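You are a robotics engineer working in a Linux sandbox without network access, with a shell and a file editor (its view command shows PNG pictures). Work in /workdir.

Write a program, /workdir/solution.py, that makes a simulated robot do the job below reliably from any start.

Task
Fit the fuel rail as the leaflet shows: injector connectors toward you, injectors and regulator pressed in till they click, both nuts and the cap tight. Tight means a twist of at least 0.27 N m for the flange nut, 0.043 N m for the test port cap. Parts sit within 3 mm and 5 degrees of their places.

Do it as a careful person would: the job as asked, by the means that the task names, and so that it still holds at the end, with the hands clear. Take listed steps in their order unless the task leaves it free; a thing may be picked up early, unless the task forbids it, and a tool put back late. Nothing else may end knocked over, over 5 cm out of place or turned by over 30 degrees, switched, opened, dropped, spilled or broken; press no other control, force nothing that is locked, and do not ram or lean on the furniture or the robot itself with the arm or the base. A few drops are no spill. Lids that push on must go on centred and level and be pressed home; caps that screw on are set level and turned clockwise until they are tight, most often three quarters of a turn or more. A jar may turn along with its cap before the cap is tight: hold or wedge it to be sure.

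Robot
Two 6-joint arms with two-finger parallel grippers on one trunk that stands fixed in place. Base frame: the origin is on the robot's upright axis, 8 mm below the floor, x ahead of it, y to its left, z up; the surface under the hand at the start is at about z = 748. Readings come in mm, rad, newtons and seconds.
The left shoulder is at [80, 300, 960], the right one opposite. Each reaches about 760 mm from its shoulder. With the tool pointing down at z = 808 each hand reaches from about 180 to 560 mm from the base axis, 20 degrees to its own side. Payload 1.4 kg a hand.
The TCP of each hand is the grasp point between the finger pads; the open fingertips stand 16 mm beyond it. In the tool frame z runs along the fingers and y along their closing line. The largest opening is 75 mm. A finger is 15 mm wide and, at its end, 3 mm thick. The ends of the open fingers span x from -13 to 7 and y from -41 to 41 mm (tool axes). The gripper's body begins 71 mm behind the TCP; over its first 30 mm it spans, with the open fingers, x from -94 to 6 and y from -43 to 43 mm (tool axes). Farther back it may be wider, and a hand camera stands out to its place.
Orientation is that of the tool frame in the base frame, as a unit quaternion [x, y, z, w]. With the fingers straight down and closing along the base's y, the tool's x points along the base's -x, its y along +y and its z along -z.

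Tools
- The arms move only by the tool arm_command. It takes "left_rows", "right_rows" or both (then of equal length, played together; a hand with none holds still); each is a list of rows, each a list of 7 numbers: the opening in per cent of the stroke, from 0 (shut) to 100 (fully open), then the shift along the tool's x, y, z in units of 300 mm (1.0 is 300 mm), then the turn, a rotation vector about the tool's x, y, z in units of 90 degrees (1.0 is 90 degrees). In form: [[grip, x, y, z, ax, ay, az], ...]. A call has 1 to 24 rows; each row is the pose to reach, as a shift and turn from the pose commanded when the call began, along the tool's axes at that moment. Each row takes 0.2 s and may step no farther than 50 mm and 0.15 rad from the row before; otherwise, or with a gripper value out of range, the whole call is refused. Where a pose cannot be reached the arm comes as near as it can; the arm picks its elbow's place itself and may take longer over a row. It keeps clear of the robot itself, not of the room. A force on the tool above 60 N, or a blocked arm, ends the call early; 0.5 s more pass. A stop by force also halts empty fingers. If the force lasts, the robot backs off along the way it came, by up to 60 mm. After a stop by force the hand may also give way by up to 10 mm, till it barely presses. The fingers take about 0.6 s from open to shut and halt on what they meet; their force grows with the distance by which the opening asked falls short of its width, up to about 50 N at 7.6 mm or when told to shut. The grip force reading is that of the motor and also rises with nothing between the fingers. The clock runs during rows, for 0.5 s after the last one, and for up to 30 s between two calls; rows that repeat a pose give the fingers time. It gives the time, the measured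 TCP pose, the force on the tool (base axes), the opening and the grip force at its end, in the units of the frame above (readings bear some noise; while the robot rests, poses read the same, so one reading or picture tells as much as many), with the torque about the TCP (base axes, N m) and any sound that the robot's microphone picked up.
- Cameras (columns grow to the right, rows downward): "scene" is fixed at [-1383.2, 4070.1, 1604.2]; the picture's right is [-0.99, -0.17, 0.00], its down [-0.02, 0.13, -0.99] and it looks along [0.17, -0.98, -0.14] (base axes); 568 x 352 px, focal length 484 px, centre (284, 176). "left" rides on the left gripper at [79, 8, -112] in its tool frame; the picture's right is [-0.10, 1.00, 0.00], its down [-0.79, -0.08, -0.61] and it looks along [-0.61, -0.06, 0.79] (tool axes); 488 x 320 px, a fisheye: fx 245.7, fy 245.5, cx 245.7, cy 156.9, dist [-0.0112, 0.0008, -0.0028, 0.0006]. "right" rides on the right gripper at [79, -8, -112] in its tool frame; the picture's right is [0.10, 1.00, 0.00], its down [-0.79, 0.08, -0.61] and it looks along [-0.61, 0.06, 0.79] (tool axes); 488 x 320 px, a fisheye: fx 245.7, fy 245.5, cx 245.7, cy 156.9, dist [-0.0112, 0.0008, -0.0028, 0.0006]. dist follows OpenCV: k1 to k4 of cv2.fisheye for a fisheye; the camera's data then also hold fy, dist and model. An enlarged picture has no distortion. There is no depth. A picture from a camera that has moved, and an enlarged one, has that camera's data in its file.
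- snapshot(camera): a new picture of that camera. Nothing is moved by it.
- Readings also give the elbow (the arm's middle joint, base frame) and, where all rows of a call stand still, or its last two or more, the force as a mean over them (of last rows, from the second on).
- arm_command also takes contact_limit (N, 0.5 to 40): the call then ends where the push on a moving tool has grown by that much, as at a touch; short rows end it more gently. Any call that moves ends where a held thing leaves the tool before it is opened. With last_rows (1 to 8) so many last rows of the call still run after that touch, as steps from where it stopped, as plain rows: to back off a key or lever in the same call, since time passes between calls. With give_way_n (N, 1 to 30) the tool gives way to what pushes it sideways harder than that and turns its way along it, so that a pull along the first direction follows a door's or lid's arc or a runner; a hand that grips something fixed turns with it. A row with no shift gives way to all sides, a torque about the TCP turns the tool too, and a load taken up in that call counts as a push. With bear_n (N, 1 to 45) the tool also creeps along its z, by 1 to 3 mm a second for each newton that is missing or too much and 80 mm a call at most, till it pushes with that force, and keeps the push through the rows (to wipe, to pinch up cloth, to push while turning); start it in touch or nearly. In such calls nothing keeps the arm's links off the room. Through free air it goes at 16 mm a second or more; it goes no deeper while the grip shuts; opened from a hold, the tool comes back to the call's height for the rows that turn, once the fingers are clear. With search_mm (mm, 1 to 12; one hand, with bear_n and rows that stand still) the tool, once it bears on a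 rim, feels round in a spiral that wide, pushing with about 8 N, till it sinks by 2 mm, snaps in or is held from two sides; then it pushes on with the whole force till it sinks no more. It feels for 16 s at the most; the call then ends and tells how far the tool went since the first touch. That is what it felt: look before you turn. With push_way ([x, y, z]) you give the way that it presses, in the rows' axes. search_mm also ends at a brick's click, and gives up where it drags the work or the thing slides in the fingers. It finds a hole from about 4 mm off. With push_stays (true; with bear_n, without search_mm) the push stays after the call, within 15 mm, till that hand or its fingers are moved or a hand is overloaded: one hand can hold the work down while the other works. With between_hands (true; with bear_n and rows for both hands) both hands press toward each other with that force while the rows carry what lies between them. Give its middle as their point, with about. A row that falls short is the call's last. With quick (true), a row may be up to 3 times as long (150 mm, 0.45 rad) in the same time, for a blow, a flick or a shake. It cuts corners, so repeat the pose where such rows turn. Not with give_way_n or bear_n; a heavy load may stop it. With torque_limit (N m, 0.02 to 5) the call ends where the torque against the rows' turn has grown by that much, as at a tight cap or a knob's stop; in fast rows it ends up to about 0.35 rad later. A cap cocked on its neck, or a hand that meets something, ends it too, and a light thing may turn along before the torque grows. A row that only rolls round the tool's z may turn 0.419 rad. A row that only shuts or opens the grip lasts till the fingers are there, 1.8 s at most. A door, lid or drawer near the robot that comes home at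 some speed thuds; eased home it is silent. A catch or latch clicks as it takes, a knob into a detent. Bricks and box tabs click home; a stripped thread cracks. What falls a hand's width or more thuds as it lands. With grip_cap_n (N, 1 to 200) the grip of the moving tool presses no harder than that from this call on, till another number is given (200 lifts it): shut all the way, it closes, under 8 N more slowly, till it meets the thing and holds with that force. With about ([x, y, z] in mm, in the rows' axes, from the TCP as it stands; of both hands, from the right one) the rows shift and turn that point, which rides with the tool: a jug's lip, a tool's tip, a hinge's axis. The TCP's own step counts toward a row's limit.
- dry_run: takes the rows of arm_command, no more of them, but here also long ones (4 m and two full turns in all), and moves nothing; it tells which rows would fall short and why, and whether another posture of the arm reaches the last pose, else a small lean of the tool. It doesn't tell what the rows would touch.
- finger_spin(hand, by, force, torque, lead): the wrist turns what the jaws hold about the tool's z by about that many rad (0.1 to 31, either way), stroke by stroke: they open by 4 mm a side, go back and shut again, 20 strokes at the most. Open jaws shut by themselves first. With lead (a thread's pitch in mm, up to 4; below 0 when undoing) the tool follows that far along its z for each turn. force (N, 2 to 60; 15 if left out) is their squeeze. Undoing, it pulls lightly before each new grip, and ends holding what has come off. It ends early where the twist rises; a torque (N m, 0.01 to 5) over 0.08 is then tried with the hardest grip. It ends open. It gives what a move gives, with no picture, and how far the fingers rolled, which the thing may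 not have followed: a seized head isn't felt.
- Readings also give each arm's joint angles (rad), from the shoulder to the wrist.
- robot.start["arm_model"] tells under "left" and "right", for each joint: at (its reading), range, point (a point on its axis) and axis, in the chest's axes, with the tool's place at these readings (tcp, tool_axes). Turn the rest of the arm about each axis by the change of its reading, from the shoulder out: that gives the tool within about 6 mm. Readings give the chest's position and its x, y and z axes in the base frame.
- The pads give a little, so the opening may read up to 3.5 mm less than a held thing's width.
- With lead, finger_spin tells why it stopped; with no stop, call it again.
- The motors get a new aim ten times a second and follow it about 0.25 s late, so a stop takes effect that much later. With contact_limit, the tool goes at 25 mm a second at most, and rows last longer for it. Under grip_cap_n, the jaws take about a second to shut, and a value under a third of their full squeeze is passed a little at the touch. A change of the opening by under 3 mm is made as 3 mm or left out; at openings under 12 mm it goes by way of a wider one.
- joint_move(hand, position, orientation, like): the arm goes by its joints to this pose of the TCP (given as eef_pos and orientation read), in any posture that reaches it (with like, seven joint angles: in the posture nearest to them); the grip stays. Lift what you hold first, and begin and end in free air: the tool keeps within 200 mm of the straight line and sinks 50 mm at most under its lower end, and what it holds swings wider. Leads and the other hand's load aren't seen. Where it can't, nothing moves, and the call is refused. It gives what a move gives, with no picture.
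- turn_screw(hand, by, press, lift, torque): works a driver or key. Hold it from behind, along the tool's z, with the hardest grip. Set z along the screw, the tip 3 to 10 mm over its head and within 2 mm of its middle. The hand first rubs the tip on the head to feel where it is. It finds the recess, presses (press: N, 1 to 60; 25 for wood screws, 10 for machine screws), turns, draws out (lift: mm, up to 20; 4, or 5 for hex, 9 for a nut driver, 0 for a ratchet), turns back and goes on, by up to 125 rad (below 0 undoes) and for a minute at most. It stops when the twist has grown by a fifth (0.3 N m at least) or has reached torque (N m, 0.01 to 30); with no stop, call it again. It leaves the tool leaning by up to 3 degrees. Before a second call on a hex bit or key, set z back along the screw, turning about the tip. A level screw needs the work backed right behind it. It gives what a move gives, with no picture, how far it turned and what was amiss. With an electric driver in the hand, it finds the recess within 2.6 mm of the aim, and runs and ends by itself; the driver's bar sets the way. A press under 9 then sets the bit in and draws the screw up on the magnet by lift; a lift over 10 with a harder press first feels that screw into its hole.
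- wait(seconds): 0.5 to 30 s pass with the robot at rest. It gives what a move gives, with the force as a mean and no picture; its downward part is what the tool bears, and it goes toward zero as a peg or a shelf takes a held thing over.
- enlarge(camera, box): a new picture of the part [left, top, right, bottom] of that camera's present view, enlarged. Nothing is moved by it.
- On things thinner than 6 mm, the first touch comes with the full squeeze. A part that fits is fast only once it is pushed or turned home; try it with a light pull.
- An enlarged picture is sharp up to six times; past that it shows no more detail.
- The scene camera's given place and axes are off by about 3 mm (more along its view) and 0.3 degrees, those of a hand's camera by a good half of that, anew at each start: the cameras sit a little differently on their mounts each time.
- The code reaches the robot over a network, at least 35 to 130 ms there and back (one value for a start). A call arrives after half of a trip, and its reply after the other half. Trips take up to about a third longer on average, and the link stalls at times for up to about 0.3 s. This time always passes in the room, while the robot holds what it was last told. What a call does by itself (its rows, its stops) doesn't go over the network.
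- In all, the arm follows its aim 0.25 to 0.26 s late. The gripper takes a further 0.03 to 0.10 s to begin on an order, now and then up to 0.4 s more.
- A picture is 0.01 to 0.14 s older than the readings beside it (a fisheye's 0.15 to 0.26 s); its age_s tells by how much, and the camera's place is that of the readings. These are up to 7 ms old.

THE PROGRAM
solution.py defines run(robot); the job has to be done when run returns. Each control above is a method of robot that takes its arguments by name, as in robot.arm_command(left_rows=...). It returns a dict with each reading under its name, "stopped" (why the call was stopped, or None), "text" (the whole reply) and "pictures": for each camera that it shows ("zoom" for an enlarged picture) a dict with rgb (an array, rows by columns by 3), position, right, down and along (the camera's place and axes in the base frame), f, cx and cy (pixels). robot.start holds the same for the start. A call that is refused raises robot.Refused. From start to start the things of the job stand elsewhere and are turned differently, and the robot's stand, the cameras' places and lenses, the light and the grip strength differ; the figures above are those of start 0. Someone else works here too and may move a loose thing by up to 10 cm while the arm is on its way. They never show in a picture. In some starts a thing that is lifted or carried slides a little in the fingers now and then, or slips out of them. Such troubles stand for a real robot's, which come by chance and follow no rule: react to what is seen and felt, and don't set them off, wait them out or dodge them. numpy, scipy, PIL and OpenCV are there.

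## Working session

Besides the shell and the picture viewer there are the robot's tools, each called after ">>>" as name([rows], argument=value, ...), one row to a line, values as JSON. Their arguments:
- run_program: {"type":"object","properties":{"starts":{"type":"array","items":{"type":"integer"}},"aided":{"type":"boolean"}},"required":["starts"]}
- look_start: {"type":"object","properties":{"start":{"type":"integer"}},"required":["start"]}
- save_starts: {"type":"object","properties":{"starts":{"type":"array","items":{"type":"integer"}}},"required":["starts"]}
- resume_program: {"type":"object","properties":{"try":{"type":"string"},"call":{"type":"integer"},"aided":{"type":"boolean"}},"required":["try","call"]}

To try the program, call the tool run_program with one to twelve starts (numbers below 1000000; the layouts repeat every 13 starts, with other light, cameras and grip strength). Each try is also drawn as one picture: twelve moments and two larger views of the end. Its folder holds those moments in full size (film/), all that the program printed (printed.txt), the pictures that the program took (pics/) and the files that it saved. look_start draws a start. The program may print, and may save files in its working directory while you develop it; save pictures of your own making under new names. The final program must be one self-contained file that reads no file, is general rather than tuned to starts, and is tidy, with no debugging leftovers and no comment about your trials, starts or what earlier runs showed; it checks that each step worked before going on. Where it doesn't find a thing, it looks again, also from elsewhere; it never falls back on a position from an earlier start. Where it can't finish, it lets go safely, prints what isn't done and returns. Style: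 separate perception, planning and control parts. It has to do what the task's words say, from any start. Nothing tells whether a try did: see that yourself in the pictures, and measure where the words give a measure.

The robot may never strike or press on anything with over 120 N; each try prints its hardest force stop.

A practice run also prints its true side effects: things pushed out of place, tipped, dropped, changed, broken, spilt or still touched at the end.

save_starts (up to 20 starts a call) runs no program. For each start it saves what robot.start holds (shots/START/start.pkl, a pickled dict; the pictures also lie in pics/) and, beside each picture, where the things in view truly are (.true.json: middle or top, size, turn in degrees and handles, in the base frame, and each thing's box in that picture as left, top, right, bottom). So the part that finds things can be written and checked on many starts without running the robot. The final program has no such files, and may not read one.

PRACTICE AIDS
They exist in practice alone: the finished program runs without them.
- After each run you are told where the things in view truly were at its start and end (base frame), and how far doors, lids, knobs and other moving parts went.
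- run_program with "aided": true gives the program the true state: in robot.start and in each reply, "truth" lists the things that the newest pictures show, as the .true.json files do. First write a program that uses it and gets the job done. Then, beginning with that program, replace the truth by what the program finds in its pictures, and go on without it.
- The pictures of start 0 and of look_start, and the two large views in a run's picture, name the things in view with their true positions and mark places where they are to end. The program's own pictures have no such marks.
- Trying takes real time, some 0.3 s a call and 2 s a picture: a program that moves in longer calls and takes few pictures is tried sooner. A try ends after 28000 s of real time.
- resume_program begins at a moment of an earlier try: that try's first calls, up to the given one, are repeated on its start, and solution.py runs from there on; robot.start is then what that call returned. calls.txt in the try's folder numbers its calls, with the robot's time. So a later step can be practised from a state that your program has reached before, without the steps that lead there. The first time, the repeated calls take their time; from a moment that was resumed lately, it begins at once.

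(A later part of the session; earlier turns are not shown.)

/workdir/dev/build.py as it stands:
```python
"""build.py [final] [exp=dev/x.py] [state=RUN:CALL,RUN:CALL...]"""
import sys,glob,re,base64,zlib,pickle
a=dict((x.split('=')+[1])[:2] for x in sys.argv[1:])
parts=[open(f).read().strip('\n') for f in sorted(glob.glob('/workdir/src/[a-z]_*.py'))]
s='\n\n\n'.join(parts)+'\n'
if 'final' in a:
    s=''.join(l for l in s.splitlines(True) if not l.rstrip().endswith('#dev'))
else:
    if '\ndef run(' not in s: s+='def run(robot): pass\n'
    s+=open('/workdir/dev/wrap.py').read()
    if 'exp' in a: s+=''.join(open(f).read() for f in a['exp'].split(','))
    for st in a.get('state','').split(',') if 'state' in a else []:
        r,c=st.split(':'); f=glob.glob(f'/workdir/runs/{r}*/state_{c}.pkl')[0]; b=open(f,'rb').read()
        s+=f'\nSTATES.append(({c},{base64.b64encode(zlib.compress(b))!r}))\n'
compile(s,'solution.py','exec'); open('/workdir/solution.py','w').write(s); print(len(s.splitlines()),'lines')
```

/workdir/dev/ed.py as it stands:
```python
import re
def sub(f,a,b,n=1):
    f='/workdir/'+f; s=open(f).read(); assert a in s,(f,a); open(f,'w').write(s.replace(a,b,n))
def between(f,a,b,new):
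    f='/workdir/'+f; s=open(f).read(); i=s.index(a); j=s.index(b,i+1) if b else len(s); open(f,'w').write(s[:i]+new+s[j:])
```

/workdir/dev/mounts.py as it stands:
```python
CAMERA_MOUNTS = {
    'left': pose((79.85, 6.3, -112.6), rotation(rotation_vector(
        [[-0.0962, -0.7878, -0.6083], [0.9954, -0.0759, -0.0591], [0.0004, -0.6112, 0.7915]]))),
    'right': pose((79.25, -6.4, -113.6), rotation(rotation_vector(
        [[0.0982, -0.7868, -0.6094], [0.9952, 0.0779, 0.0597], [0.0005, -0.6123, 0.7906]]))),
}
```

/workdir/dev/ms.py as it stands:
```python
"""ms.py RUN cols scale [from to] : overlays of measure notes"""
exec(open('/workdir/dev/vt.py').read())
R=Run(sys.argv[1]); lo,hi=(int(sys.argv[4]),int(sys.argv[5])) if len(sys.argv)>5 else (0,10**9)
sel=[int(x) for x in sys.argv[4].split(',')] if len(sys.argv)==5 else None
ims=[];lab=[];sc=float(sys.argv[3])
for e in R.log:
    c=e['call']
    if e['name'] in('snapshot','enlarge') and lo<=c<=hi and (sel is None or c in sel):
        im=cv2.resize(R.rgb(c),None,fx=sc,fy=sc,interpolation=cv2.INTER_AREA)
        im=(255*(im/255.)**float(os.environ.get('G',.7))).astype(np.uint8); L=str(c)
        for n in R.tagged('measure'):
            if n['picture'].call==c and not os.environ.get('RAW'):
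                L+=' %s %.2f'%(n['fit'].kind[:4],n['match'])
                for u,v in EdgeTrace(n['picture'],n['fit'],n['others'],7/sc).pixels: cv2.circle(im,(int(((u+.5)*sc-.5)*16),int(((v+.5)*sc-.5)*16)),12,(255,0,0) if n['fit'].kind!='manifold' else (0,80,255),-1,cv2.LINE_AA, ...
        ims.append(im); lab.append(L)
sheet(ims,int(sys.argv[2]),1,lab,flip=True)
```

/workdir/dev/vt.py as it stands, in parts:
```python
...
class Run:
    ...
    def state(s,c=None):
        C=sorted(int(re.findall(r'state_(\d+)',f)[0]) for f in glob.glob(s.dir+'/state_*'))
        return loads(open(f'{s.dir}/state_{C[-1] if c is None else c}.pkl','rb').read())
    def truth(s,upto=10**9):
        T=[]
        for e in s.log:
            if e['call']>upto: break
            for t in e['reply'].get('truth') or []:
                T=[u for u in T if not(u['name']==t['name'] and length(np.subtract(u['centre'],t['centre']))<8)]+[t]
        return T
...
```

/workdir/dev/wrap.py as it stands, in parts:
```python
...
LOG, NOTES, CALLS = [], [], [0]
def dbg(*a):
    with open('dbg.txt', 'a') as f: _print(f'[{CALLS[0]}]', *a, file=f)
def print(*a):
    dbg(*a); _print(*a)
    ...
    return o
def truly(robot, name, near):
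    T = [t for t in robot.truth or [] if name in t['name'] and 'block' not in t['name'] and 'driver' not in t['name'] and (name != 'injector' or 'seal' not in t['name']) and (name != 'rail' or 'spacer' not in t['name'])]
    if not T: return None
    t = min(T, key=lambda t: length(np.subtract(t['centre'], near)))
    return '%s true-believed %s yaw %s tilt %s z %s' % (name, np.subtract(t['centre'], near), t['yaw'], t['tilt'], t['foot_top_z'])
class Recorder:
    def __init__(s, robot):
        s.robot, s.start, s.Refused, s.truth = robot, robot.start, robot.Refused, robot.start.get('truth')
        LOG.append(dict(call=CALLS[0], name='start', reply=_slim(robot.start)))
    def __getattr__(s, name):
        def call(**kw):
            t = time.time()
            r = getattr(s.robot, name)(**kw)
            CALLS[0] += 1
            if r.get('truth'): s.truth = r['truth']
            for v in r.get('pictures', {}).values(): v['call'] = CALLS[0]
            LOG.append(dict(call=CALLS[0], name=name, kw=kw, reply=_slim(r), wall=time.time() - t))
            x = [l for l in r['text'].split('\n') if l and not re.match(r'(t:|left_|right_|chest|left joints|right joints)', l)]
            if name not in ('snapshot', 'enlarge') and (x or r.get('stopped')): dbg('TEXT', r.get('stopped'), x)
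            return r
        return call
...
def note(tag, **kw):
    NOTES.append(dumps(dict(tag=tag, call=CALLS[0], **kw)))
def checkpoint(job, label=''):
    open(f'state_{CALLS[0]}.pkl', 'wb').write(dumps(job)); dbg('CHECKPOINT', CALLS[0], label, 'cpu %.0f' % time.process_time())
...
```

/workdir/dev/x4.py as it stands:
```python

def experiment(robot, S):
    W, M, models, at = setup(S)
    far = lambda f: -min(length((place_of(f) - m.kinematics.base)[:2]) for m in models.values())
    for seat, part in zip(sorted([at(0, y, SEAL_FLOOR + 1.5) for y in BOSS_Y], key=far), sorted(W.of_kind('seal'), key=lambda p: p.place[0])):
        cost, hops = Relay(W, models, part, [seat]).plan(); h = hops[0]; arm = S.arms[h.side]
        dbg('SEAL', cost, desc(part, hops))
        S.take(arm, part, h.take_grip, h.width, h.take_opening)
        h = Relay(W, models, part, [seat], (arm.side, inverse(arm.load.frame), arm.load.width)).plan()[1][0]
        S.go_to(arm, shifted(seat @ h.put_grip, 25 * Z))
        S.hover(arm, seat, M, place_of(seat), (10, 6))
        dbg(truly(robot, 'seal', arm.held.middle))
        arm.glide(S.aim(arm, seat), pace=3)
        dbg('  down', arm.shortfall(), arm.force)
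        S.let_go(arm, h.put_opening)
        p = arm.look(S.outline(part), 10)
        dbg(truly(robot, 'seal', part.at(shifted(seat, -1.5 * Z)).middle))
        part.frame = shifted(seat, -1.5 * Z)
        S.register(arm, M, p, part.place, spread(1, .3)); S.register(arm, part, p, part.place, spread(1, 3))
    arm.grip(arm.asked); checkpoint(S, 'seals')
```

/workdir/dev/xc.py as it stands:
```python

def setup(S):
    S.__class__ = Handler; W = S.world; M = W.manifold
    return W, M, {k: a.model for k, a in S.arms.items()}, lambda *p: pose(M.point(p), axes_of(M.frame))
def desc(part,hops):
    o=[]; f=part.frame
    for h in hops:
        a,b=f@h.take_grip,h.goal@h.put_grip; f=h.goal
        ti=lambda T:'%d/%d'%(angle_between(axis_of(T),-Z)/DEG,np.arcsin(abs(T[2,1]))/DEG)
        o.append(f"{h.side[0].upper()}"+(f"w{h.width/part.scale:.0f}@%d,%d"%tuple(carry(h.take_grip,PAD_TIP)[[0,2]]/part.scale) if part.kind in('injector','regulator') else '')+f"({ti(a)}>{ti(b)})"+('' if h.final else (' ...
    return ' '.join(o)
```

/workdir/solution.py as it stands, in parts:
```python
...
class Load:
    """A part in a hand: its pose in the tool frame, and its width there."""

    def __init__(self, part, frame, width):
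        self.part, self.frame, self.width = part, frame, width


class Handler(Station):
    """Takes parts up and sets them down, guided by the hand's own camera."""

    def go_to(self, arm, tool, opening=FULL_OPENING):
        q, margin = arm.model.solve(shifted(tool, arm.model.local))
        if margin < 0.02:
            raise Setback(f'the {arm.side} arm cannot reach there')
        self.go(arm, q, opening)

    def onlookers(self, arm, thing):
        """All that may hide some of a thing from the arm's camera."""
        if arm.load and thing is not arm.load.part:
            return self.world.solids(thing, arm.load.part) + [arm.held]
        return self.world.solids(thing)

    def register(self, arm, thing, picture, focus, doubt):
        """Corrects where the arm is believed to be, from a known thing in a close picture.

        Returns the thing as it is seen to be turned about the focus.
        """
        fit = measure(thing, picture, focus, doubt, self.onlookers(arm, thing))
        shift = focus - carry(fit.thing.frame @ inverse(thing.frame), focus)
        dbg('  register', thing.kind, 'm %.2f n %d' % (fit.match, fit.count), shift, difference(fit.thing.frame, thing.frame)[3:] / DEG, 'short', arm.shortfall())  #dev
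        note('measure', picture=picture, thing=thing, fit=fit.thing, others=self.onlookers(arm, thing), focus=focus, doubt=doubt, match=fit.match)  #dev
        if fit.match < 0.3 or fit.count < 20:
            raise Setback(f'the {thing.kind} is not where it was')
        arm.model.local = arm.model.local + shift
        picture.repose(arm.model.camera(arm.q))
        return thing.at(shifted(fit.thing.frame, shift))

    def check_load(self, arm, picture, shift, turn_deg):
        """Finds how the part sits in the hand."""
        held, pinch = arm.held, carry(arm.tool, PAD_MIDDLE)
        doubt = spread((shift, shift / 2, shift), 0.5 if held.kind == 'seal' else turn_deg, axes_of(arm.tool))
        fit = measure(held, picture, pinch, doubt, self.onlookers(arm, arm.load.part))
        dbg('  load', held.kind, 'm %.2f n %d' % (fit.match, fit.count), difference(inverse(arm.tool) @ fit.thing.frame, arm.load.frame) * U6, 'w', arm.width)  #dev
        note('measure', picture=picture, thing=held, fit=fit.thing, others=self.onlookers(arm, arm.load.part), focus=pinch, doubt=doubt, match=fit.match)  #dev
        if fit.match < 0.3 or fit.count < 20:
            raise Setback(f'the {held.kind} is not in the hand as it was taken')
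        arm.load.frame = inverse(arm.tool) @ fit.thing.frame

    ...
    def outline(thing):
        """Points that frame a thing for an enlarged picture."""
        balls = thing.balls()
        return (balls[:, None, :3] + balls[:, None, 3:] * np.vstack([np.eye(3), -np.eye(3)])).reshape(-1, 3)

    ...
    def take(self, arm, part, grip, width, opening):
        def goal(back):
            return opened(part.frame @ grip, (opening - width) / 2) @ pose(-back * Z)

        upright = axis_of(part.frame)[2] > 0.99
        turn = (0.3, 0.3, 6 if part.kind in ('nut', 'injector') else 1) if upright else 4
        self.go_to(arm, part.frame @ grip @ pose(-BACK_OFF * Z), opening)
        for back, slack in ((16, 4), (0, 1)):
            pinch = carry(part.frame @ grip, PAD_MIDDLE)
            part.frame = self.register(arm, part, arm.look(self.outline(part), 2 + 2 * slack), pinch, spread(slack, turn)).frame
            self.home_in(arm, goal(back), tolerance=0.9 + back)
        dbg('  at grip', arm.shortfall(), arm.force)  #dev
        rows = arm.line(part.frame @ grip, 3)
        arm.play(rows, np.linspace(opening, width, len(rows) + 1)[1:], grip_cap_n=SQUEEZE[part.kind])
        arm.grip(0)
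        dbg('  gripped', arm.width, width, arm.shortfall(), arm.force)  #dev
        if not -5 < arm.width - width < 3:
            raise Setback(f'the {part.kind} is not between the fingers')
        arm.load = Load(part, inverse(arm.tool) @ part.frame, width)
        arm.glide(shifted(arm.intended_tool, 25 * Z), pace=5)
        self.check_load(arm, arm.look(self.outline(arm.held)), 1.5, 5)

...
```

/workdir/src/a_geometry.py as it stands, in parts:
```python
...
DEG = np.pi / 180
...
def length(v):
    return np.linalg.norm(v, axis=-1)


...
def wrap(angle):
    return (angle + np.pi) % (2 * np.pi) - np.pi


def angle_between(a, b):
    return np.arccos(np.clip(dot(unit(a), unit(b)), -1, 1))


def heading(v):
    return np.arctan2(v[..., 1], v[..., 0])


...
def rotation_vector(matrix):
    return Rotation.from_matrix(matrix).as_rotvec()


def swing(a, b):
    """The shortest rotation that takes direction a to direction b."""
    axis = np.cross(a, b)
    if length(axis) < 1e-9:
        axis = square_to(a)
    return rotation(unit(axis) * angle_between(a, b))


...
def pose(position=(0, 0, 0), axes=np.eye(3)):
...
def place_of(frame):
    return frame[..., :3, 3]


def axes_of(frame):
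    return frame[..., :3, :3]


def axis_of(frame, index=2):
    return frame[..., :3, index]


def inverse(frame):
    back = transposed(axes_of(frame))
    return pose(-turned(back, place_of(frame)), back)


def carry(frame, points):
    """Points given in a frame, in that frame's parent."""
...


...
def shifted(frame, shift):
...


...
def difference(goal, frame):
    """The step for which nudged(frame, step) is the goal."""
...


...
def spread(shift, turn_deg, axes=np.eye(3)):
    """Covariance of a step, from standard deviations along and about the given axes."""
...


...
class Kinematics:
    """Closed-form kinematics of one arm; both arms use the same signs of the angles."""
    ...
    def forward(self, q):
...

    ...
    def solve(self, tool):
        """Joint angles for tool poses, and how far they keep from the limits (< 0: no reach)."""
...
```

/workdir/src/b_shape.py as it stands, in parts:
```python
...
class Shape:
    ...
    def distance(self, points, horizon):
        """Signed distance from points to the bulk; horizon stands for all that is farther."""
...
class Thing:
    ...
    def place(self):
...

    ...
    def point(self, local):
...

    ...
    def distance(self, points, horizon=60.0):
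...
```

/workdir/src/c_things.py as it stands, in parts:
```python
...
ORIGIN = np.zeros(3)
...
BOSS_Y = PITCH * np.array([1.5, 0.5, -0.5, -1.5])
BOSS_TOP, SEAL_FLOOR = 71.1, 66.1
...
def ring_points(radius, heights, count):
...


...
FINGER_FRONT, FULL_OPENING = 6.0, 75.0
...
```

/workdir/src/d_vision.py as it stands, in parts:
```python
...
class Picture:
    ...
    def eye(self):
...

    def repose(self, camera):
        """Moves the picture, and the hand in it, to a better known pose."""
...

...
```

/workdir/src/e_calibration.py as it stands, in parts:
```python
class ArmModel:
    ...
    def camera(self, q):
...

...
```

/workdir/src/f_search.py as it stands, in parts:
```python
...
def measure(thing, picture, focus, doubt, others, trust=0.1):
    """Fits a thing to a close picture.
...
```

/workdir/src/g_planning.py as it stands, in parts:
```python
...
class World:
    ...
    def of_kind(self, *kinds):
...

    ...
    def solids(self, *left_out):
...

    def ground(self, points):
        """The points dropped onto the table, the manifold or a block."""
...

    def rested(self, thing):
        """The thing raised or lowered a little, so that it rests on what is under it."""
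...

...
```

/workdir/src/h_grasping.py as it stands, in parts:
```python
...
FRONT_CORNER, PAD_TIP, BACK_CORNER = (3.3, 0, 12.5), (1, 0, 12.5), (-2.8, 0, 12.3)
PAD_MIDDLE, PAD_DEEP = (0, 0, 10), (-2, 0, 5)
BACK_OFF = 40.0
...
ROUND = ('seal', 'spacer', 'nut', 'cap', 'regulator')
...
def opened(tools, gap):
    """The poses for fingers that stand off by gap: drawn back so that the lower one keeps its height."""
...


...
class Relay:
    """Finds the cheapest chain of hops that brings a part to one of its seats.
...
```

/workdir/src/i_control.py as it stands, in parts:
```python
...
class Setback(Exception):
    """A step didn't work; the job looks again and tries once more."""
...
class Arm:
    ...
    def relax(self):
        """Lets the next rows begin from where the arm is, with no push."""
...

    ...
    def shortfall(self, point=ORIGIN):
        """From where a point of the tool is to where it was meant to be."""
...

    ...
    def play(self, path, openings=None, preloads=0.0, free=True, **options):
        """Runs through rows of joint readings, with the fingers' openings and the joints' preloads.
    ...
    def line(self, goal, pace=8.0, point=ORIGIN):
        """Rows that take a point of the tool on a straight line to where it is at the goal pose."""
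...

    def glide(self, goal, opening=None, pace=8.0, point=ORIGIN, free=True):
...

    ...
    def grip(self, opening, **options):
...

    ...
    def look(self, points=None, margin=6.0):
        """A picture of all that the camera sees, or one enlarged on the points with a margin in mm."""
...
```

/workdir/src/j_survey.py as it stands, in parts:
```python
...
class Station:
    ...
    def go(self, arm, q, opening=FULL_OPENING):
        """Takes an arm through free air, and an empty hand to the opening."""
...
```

View /workdir/pics/o1.png

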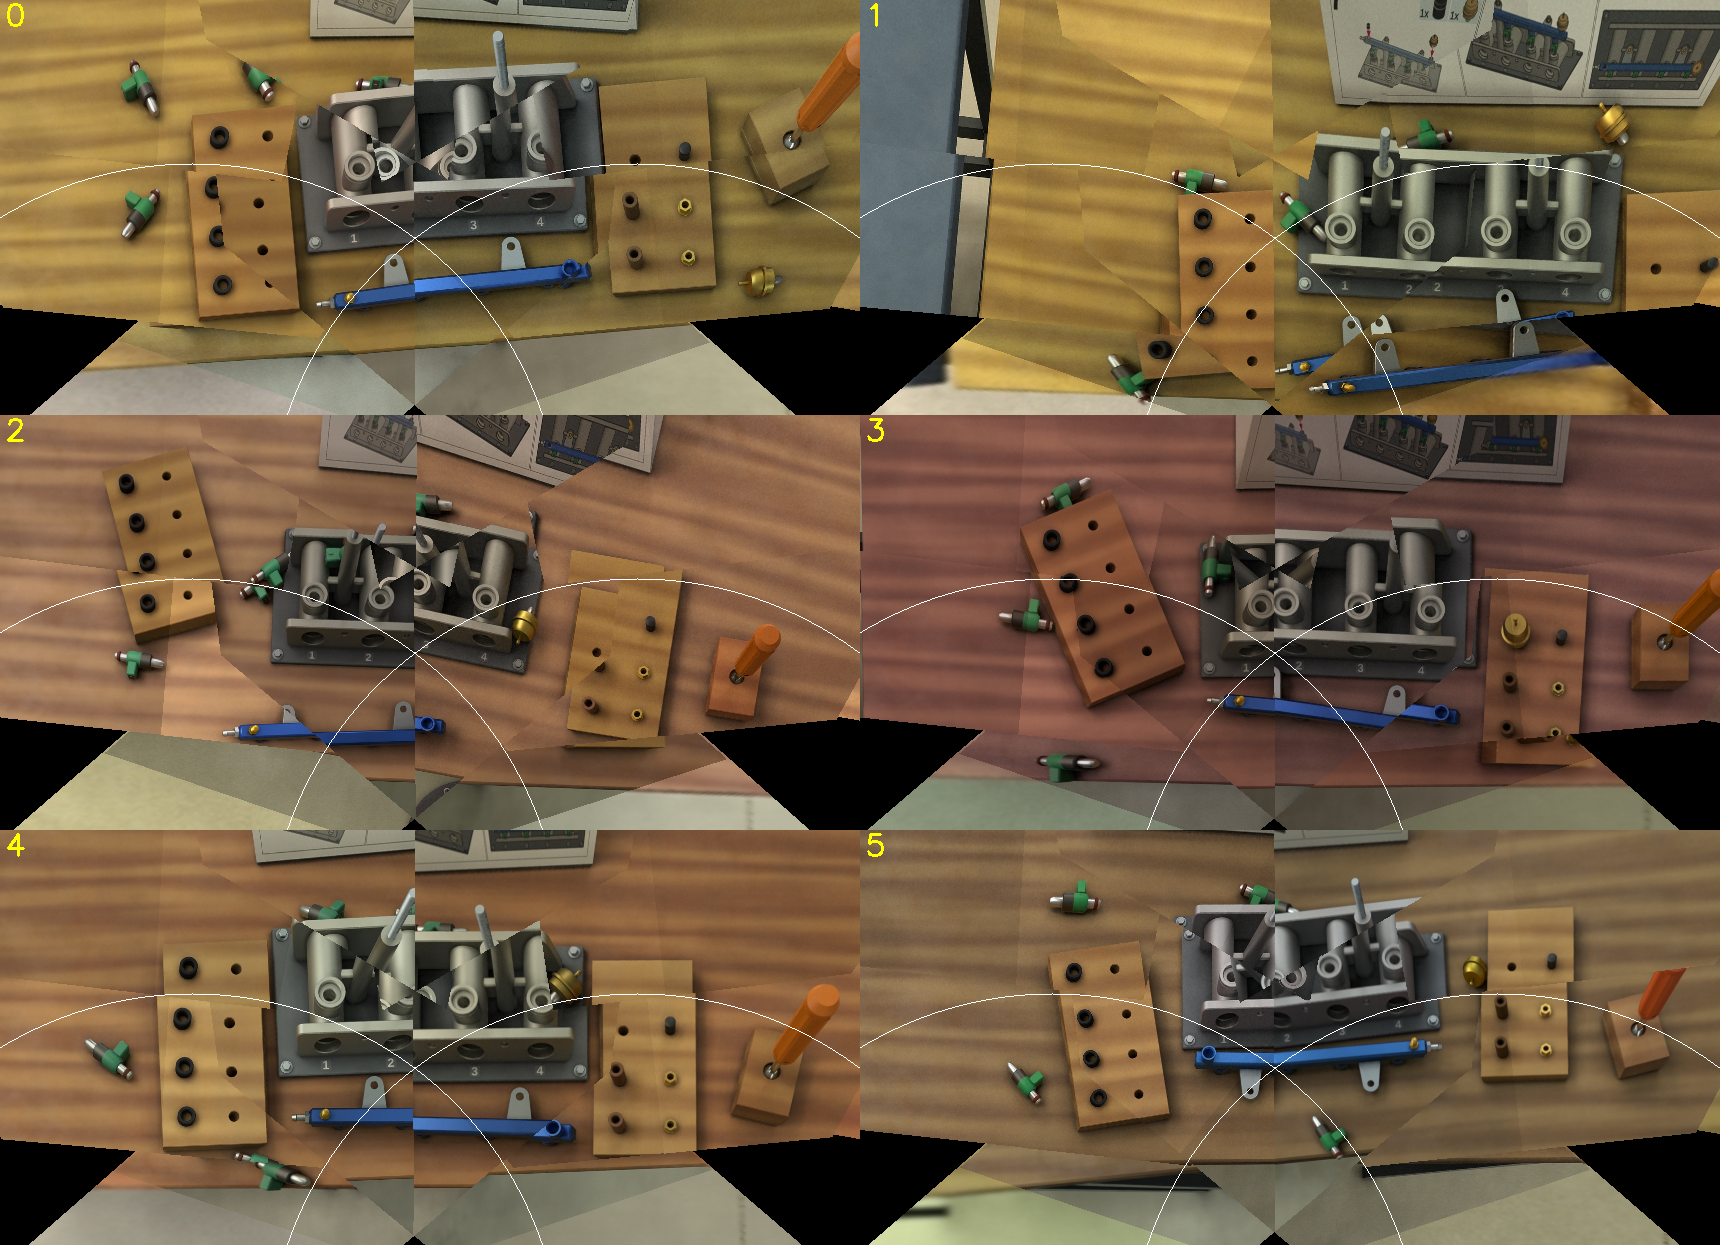

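```bash
cd /workdir && grep -n "load\|true-bel\|down" runs/027*/dbg.txt | head -24 | cut -c1-170; RAW=1 python3 dev/ms.py 027 4 0.6 160 180; python3 -c "
import cv2;print(cv2.imread('/workdir/pics/a.png').shape)"
```

```text
6:[157]   load seal m 0.50 n 285 [-0.74 -0.19  0.25  0.    0.08 -0.  ] w 16.3
7:[160]   load seal m 0.52 n 285 [-0.08  0.01  0.18 -0.    0.04 -0.  ] w 16.3
9:[165]   load seal m 0.54 n 284 [-0.08  0.07  0.18 -0.01  0.06 -0.  ] w 16.3
11:[169] seal true-believed [ 2.62 -2.42  3.02] yaw 126.0 tilt 1 z [809.0, 819.0]
12:[170]   down [ 1.81 -2.2  -0.05] [ 3.5 -2.8  0.4]
13:[173] seal true-believed [ 0.98 -1.06  0.79] yaw 126.0 tilt 13 z [796.0, 811.0]
21:[186]   load seal m 0.54 n 237 [-0.29 -0.68 -0.24  0.02  0.04 -0.02] w 16.5
22:[189]   load seal m 0.47 n 220 [ 0.07 -0.11 -0.04 -0.01  0.01  0.01] w 16.5
24:[194]   load seal m 0.58 n 234 [-0.02 -0.07  0.06  0.01  0.02 -0.01] w 16.5
26:[198] seal true-believed [-0.73 -0.7   0.91] yaw -129.0 tilt 1 z [808.0, 818.0]
27:[199]   down [-0.33  0.66 -2.01] [-4.5  4.5  1.3]
28:[202] seal true-believed [ 0.   -2.66  0.79] yaw -130.0 tilt 7 z [797.0, 809.0]
36:[212]   load seal m 0.52 n 309 [-0.44 -0.3  -0.12 -0.04 -0.04 -0.  ] w 16.8
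37:[215]   load seal m 0.53 n 307 [-0.03 -0.12  0.11 -0.01 -0.03 -0.  ] w 16.8
39:[220]   load seal m 0.55 n 308 [ 0.05  0.02  0.03 -0.03 -0.06  0.  ] w 16.7
41:[224] seal true-believed [ 0.35 -4.    1.5 ] yaw -5.0 tilt 2 z [807.0, 817.0]
42:[225]   down [ 3.11 -1.56 -5.91] [-4.5  0.2 15.2]
43:[228] seal true-believed [-3.04 -1.45  2.79] yaw -6.0 tilt 36 z [795.0, 815.0]
51:[238]   load seal m 0.53 n 307 [-0.4  -0.19  0.22 -0.02 -0.02 -0.  ] w 16.7
52:[240]   load seal m 0.54 n 304 [-0.05 -0.   -0.03 -0.   -0.07  0.  ] w 16.7
54:[245]   load seal m 0.54 n 304 [ 0.01 -0.    0.08 -0.01 -0.03  0.  ] w 16.7
56:[249] seal true-believed [ 1.42 -3.45  1.64] yaw 6.0 tilt 1 z [806.0, 816.0]
57:[250]   down [ 0.3  -1.12 -0.2 ] [0.3 1.2 2.4]
58:[253] seal true-believed [ 0.94 -2.85  1.79] yaw 6.0 tilt 1 z [799.0, 809.0]
(586, 1172, 3)
```

View /workdir/pics/a.png

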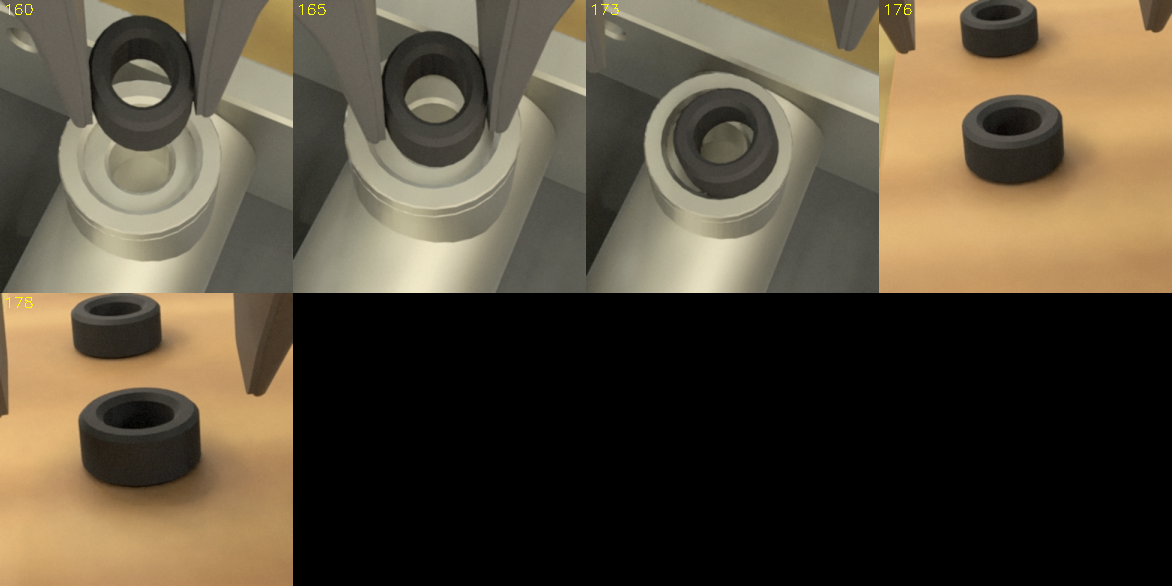

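```bash
cd /workdir && cat > /tmp/q.py <<'EOF'
exec(open('/workdir/dev/vt.py').read())
D=pickle.load(open('/tmp/ser.pkl','rb'))
w=np.array([.055,.205,.07,.4,.51,.53])*DEG
A=[]
for i,d in enumerate(D):
    if len(d)<20: continue
    kin=Kinematics(('left','right')[i%2])
    for (s0,w0,q0),(st,w1,q1) in zip(d,d[1:]):
        if (w0!=0).all() and (w1!=0).all():
            a=inverse(kin.forward(q0+w0*w))@kin.forward(q1+w1*w)
            f=lambda T:np.r_[place_of(T)/300,rotation_vector(axes_of(T))/(np.pi/2)]
            A.append(np.r_[f(st),f(a)-f(st)])
A=np.array(A); print(len(A),A[:,6:].std(0)*1000)
for nm,c in (('pos',slice(0,3)),('rot',slice(3,6))):
    x=A[:,:6][:,c].ravel(); r=A[:,6:][:,c].ravel(); F=np.arange(20,1200,.25)
    p=np.abs(np.exp(2j*np.pi*F[:,None]*x)@r)/np.sqrt((r**2).sum())
    k=np.argsort(-p)[:5]; print(nm,F[k],p[k])
print(np.corrcoef(A[:,6:].T))
from scipy.stats import kurtosis; print(kurtosis(A[:,6:]))
EOF
python3 /tmp/q.py; cat dev/x5.py; cut -c1-150 runs/029*/dbg.txt | head -60
```

```text
308 [3.67 3.8  4.15 3.51 2.76 2.37]
pos [ 223.75  582.25 1049.   1131.25  131.  ] [3.   2.79 2.77 2.7  2.6 ]
rot [  39.25  116.75 1080.25  365.     21.75] [2.74 2.7  2.62 2.62 2.59]
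[[ 1.   -0.08  0.12  0.08  0.37 -0.01]
 [-0.08  1.   -0.05 -0.47  0.02 -0.05]
 [ 0.12 -0.05  1.    0.05  0.13 -0.05]
 [ 0.08 -0.47  0.05  1.   -0.07  0.06]
 [ 0.37  0.02  0.13 -0.07  1.   -0.04]
 [-0.01 -0.05 -0.05  0.06 -0.04  1.  ]]
[0.94 1.82 1.92 1.28 0.37 0.44]

def experiment(robot, job):
    A = Arm(robot, 'left'); B = Arm(robot, 'right'); B.travel([Station.parking(B)])
    kin = A.kinematics; cmd = [kin.forward(A.q)]; D = {}
    def send(tag, poses, exact=False, **kw):
        st = inverse(cmd[0]) @ np.array(poses)
        rows = np.column_stack([np.full(len(st), 100.), place_of(st) / 300, rotation_vector(axes_of(st)) / (np.pi / 2)])
        if exact: rows[:, 1:] = 0
        r = robot.arm_command(left_rows=rows.tolist(), **kw); cmd[0] = poses[-1]; A.column = None; A._read(r)
        D.setdefault(tag, []).append((kin.solve(cmd[0])[0], A.q, r['t'], A.force))
    q0 = np.array([-.4, .35, -.1, 1.0, .1, .1]); qs = A.q
    send('go', kin.forward(np.linspace(qs, q0, 14)[1:])); q = q0
    d = np.array([1, 1, 1, -1, 1, 1]) * DEG
    def ramp(tag, step, n, hold, lead=1, sign=1, **kw):
        nonlocal q
        for s in (sign, -sign):
            q1 = q + s * 2 * d; send('pre', kin.forward(np.linspace(q, q1, 5)[1:])); q = q1
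            for k in range(n):
                q1 = q + s * step * d
                send(tag, kin.forward(np.vstack([np.linspace(q, q1, lead + 1)[1:]] + [q1] * hold)), **kw); q = q1
    def creep(tag, j, step, n, lead):
        nonlocal q
        for k in range(n):
            q1 = q + step * DEG * np.eye(6)[j]; send(tag, kin.forward(np.vstack([np.linspace(q, q1, lead + 1)[1:], q1]))); q = q1
    creep('j1 .001', 0, .001, 10, 1); creep('j1 .02', 0, .02, 24, 1); creep('j1 .06x8', 0, .06, 16, 8); creep('j3 .06', 2, .06, 26, 1); creep('j6 .12', 5, .12, 20, 1); creep('j6 3', 5, 3, 8, 1)
    pickle.dump(D, open('D.pkl', 'wb'))
[106] wall 57 cpu 1 calls wall 57
```

```bash
cd /workdir && cat > src/k_handling.py <<'EOF'
SQUEEZE = {'seal': 200, 'injector': 200, 'spacer': 35, 'rail': 200, 'nut': 35, 'cap': 12, 'regulator': 200}
SEAL_PINCH = 2.0


class Load:
    """A part in a hand: its pose in the tool frame, and its width there."""

    def __init__(self, part, frame, width):
        self.part, self.frame, self.width = part, frame, width


class Handler(Station):
    """Takes parts up and sets them down, guided by the hand's own camera."""

    def go_to(self, arm, tool, opening=FULL_OPENING):
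        q, margin = arm.model.solve(shifted(tool, arm.model.local))
        if margin < 0.02:
            raise Setback(f'the {arm.side} arm cannot reach there')
        self.go(arm, q, opening)

    def onlookers(self, arm, thing):
        """All that may hide some of a thing from the arm's camera."""
        if arm.load and thing is not arm.load.part:
            return self.world.solids(thing, arm.load.part) + [arm.held]
        return self.world.solids(thing)

    def see(self, arm, thing, picture, focus, doubt):
        """The pose of a thing, or of the load, in a close picture; None if it doesn't show there."""
        guess = arm.held if arm.load and thing is arm.load.part else thing
        fit = measure(guess, picture, focus, doubt, self.onlookers(arm, thing))
        dbg('   see', 'held' if guess is not thing else '', thing.kind, 'm %.2f n %d' % (fit.match, fit.count), carry(fit.thing.frame @ inverse(guess.frame), focus) - focus, difference(fit.thing.frame, guess.frame)[3:] / DEG, 'short', arm.shortfall())  #dev
        note('measure', picture=picture, thing=guess, fit=fit.thing, others=self.onlookers(arm, thing), focus=focus, doubt=doubt, match=fit.match, local=arm.model.local, held=guess is not thing)  #dev
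        return fit.thing.frame if fit.match > 0.3 and fit.count > 20 else None

    def register(self, arm, thing, picture, focus, doubt):
        """Corrects where the arm is believed to be, from a known thing in a close picture.

        Returns the pose of the thing as it is seen to be turned about the focus.
        """
        frame = self.see(arm, thing, picture, focus, doubt)
        if frame is None:
            raise Setback(f'the {thing.kind} is not where it was')
        shift = focus - carry(frame @ inverse(thing.frame), focus)
        arm.model.local = arm.model.local + shift
        picture.repose(arm.model.camera(arm.q))
        return shifted(frame, shift)

    def check_load(self, arm, picture, shift, turn_deg):
        """Finds how the part sits in the hand."""
        part = arm.load.part
        doubt = spread((shift, shift / 2, shift), turn_deg / (3 if part.kind == 'seal' else 1), axes_of(arm.tool))
        frame = self.see(arm, part, picture, carry(arm.tool, PAD_MIDDLE), doubt)
        if frame is None:
            raise Setback(f'the {part.kind} is not in the hand as it was taken')
        arm.load.frame = inverse(arm.tool) @ frame

    @staticmethod
    def outline(thing):
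        """Points that frame a thing for an enlarged picture."""
        balls = thing.balls()
        return (balls[:, None, :3] + balls[:, None, 3:] * np.vstack([np.eye(3), -np.eye(3)])).reshape(-1, 3)

    @staticmethod
    def home_in(arm, goal, point=ORIGIN, tolerance=1.2):
        for _ in range(3):
            arm.glide(goal, point=point)
            if length(arm.shortfall(point)) < tolerance:
                break

    def take(self, arm, part, grip, width, opening):
        def goal(back):
            return opened(part.frame @ grip, (opening - width) / 2) @ pose(-back * Z)

        upright = axis_of(part.frame)[2] > 0.99
        turn = (0.3, 0.3, 6 if part.kind in ('nut', 'injector') else 1) if upright else (2, 2, 3)
        self.go_to(arm, part.frame @ grip @ pose(-BACK_OFF * Z), opening)
        for back, slack in ((16, 4), (0, 1)):
            pinch = carry(part.frame @ grip, PAD_MIDDLE)
            part.frame = self.register(arm, part, arm.look(self.outline(part), 2 + 2 * slack), pinch, spread(slack, turn))
            self.home_in(arm, goal(back), tolerance=1.3 + back)
        dbg('  at grip', arm.shortfall(), arm.force)  #dev
        arm.relax()
        rows = arm.line(arm.tool @ inverse(goal(0)) @ part.frame @ grip, 3)
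        shut = width - SEAL_PINCH if part.kind == 'seal' else 0
        arm.play(np.vstack([rows, rows[-1], rows[-1]]), np.r_[np.linspace(opening, width, len(rows) + 1)[1:-1], [shut] * 3],
                 free=False, grip_cap_n=SQUEEZE[part.kind])
        dbg('  gripped', arm.width, round(width, 1), arm.shortfall(), arm.force)  #dev
        if not -5 < arm.width - width < 3:
            raise Setback(f'the {part.kind} is not between the fingers')
        across = (inverse(arm.tool) @ part.frame @ grip)[1, 3]
        arm.load = Load(part, pose(-across * Y) @ inverse(arm.tool) @ part.frame, width)
        arm.glide(shifted(arm.tool, 25 * Z), pace=5)
        self.check_load(arm, arm.look(self.outline(arm.held)), 1.5, 3)

    def plan(self, part, seats, arm=None):
        """The first hop of the best way for a part, which the arm may be holding, to one of the seats."""
        held = arm and (arm.side, inverse(arm.load.frame), arm.load.width)
        cost, hops = Relay(self.world, {side: arm.model for side, arm in self.arms.items()}, part, seats, held).plan()
        dbg(' plan', part.kind, '%.2f' % cost, desc(part, hops))  #dev
        if not hops:
            raise Setback(f'there is no way to bring the {part.kind} to its place')
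        return hops[0]

    def fetch(self, part, seats):
        """Takes a part up, anew as often as it takes, until it is held as one of the seats needs it."""
        for _ in range(8):
            hop = self.plan(part, seats)
            arm = self.arms[hop.side]
            self.take(arm, part, hop.take_grip, hop.width, hop.take_opening)
            strayed = difference(inverse(arm.load.frame), hop.take_grip)
            if length(strayed[:3]) > 4 or length(strayed[3:]) > 8 * DEG:
                hop = self.plan(part, seats, arm)
            if hop.final:
                return arm, hop
            self.set_aside(arm, hop)
        raise Setback(f'the {part.kind} cannot be taken as its place needs it')

    @staticmethod
    def aim(arm, goal, like=None):
        """The tool pose that has the load at the goal; a round part is turned about as in the like pose."""
        if arm.load.part.kind in ROUND:
            held = axes_of((arm.intended_tool if like is None else like) @ arm.load.frame)
            goal = pose(place_of(goal), swing(held[:, 2], axis_of(goal)) @ held)
        return goal @ inverse(arm.load.frame)

    def bring(self, arm, hop, height):
        self.go_to(arm, shifted(self.aim(arm, hop.goal, hop.goal @ hop.put_grip), height * Z))

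    def sight(self, arm, host, mouth, slack):
        """Looks at the load and at the mouth in its host."""
        picture = arm.look(np.vstack([self.outline(arm.held), mouth + ring_points(18, [-15, 0], 6)]), 4)
        self.check_load(arm, picture, 1, 1.5)
        self.register(arm, host, picture, mouth, spread(slack, 0.3))

    def enter(self, arm, seat, host, depth, inside):
        """Brings the load, from above, by inside into a mouth that it meets depth over its seat."""
        mouth = place_of(seat) + depth * Z
        self.sight(arm, host, mouth, 2.5)
        for aside in np.vstack([ORIGIN, ORIGIN, ring_points(1.2, [0], 4)]):
            arm.glide(self.aim(arm, shifted(seat, (depth + 4) * Z)), point=place_of(arm.load.frame))
            self.sight(arm, host, mouth, 0.8)
            dbg('  over', truly(arm.robot, arm.load.part.kind, arm.held.middle, self.world))  #dev
            arm.glide(self.aim(arm, shifted(seat, aside + (depth - inside) * Z)), pace=3, point=place_of(arm.load.frame), free=False)
            dbg('  entered', arm.held.place - mouth, 'wanted', -inside, arm.force)  #dev
            if (mouth - arm.held.place)[2] > 0.6 * inside - 0.5:
                return
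        raise Setback(f'the {arm.load.part.kind} does not go in')

    def lower(self, arm, goal):
        """Goes straight down until the load is at the goal's height, or rests."""
        arm.glide(shifted(arm.tool, (place_of(goal) - arm.held.place)[2] * Z), pace=4, free=False)
        dbg('  lowered', arm.held.place - place_of(goal), arm.force)  #dev

    def set_aside(self, arm, hop):
        part, world = arm.load.part, self.world
        depth = world.ground(place_of(hop.goal)[None])[0, 2] - place_of(hop.goal)[2]
        if depth > 5 and axis_of(hop.goal)[2] > 0.9:
            block = min(world.of_kind('seal block', 'parts block'), key=lambda block: block.distance(place_of(hop.goal)[None]))
            self.bring(arm, hop, depth + 12)
            self.enter(arm, hop.goal, block, depth, 8)
        else:
            self.bring(arm, hop, 20)
            arm.glide(self.aim(arm, shifted(hop.goal, 6 * Z)))
        self.lower(arm, shifted(hop.goal, -1.5 * Z))
        self.let_go(arm, hop.put_opening)
        part.frame = world.rested(part).frame

    def let_go(self, arm, opening):
        arm.load.part.frame = arm.held.frame
        gap, arm.load = (opening - arm.load.width) / 2, None
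        arm.relax()
        rows = np.vstack([arm.intended, arm.line(opened(arm.tool, gap), 2)])
        arm.play(np.vstack([rows, rows[-1]]), np.r_[np.linspace(arm.width + 4, opening, len(rows)), opening], free=False)
        arm.glide(arm.tool @ pose(-BACK_OFF * Z))
EOF
cat > /tmp/e.py <<'EOF'
exec(open('/workdir/dev/ed.py').read())
between('dev/wrap.py','def truly','class Recorder','''TRUE_NAMES={'seal':'injector seal','rail':'fuel rail','spacer':'rail spacer','injector':'green injector','nut':'flange nut','regulator':'pressure regulator','cap':'test port cap'}
def truly(robot, kind, near, world=None):
    T = [t for t in robot.truth or [] if t['name'].startswith(TRUE_NAMES[kind])]
    if not T: return None
    t = min(T, key=lambda t: length(np.subtract(t['centre'], near))); off = ORIGIN; yaw = 0
    if world and robot.manifold:
        M = world.manifold; yaw = heading(axis_of(M.frame, 0)) / DEG
        off = np.r_[robot.manifold['centre'][:2], robot.manifold['foot_top_z'][0]] - M.point((32.55, 0, 0))
    return '%s true-believed %s yaw %.0f tilt %s' % (kind, np.subtract(t['centre'], near) - off, t['yaw'] - yaw, t['tilt'])
def desc(part,hops):
    o=[]; f=part.frame
    for h in hops:
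        a,b=f@h.take_grip,h.goal@h.put_grip; f=h.goal
        ti=lambda T:'%d/%d'%(angle_between(axis_of(T),-Z)/DEG,np.arcsin(abs(T[2,1]))/DEG)
        o.append(f"{h.side[0].upper()}"+(f"w{h.width/part.scale:.0f}@%d,%d"%tuple(carry(h.take_grip,PAD_TIP)[[0,2]]/part.scale) if part.kind in('injector','regulator') else '')+f"({ti(a)}>{ti(b)})"+('' if h.final else ('up' if h.goal[2,2]>.9 else 'ly')+'%d,%d'%tuple(h.goal[:2,3])))
    return ' '.join(o)
''')
sub('dev/wrap.py',"            if r.get('truth'): s.truth = r['truth']\n","            if r.get('truth'): s.truth = r['truth']; s.manifold = ([t for t in s.truth if 'manifold' in t['name']] + [s.manifold])[0]\n")
sub('dev/wrap.py',"        LOG.append(dict(call=CALLS[0], name='start'","        s.manifold = None\n        LOG.append(dict(call=CALLS[0], name='start'")
open('/workdir/dev/xc.py','w').write('''
def setup(S):
    S.__class__ = globals().get('Job', Handler); W = S.world; M = W.manifold
    for a in S.arms.values():
        if not hasattr(a, 'command_doubt'): a.reading = a.q; a.command_doubt = spread(2, .5); a.relax()
    return W, M, {k: a.model for k, a in S.arms.items()}, lambda *p: pose(M.point(p), axes_of(M.frame))
''')
open('/workdir/dev/x4.py','w').write('''
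def experiment(robot, S):
    W, M, models, at = setup(S); s = W.scale
    far = lambda f: -min(length((place_of(f) - m.kinematics.base)[:2]) for m in models.values())
    for seat, part in zip(sorted([at(0, y, SEAL_FLOOR) for y in BOSS_Y], key=far), sorted(W.of_kind('seal'), key=lambda p: p.place[0])):
        arm, h = S.fetch(part, [shifted(seat, 2 * Z)])
        S.bring(arm, h, 18)
        S.enter(arm, seat, M, 5 * s, 3.5)
        S.let_go(arm, h.put_opening)
        part.frame = seat
        p = arm.look(S.outline(part), 10)
        dbg('RESULT', truly(robot, 'seal', part.middle, W))
        S.register(arm, M, p, part.place, spread(1, .3)); S.see(arm, part, p, part.place, spread(1, 6))
    arm.grip(arm.asked); checkpoint(S, 'seals')
''')
EOF
python3 /tmp/e.py; python3 - <<'EOF'
exec(open('/workdir/dev/vt.py').read())
for n in (22,24,17,18,19,20):
    R=Run(f'025_start{n}'); S=R.state(); M=S.world.manifold
    t=[t for t in R.truth() if 'manifold' in t['name']]
    if t: t=t[0]; print(t['name'],t['centre'],t['size'],t['foot_top_z'],t['yaw'],M.point((32.55,0,0)),M.scale,heading(axis_of(M.frame,0))/DEG)
print({t['name'] for t in R.truth()})
EOF
python3 dev/build.py exp=dev/xc.py,dev/x4.py state=025_start22:148,025_start24:126,025_start19:132
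```

```text
{'rail spacer', 'injector block', 'test port cap', 'leaflet', 'injector seal', 'flange nut', 'nut driver stand', 'fuel rail', 'nut driver', 'copper paste tub', 'rail parts block', 'pressure regulator', 'green injector'}
2552 lines
```

>>> resume_program(try="025_start22", call=148, aided=true)

```text
start 22: the program ran to its end; ended at 508 s after 75 calls; force stops 0; side effects: none; picture: runs/030_start22/film.png
truly, at the start (base frame, mm): injector seal middle [334.0, 389.0, 765.0], turned -104.0 degrees; injector seal middle [389.0, 375.0, 765.0], turned -104.0 degrees; injector seal middle [444.0, 362.0, 765.0], turned -104.0 degrees; injector seal middle [498.0, 348.0, 765.0], turned -104.0 degrees; fuel rail middle [358.0, 47.0, 757.0], turned -83.0 degrees; rail spacer middle [445.0, -245.0, 766.0], turned -84.0 degrees; rail spacer middle [501.0, -240.0, 766.0], turned -84.0 degrees; green injector middle [291.0, 458.0, 744.0], turned -171.0 degrees; green injector middle [606.0, 213.0, 744.0], turned -24.0 degrees; green injector middle [481.0, 238.0, 745.0], turned 83.0 degrees; green injector middle [353.0, 498.0, 744.0], turned 121.0 degrees; flange nut middle [451.0, -305.0, 758.0], turned -84.0 degrees; flange nut middle [507.0, -300.0, 758.0], turned -84.0 degrees; pressure regulator middle [569.0, -160.0, 752.0], turned -55.0 degrees; test port cap middle [568.0, -293.0, 761.0], turned -84.0 degrees; nut driver middle [464.0, -421.0, 804.0], turned -109.0 degrees
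truly, at the end (base frame, mm): injector seal middle [479.0, -5.0, 804.0], turned 135.0 degrees; injector seal middle [486.0, -87.0, 803.0], turned -114.0 degrees; injector seal middle [471.0, 73.0, 803.0], turned 141.0 degrees; injector seal middle [461.0, 151.0, 804.0], turned -43.0 degrees; fuel rail middle [358.0, 47.0, 757.0], turned -83.0 degrees; rail spacer middle [445.0, -245.0, 766.0], turned -84.0 degrees; rail spacer middle [501.0, -240.0, 766.0], turned -84.0 degrees; green injector middle [291.0, 458.0, 744.0], turned -171.0 degrees; green injector middle [606.0, 213.0, 744.0], turned -24.0 degrees; green injector middle [481.0, 238.0, 745.0], turned 83.0 degrees; green injector middle [353.0, 498.0, 744.0], turned 121.0 degrees; flange nut middle [451.0, -305.0, 758.0], turned -84.0 degrees; flange nut middle [507.0, -300.0, 758.0], turned -84.0 degrees; pressure regulator middle [569.0, -160.0, 752.0], turned -55.0 degrees; test port cap middle [568.0, -293.0, 761.0], turned -84.0 degrees; injector block middle [408.0, 336.0, 748.0], turned -104.0 degrees
```

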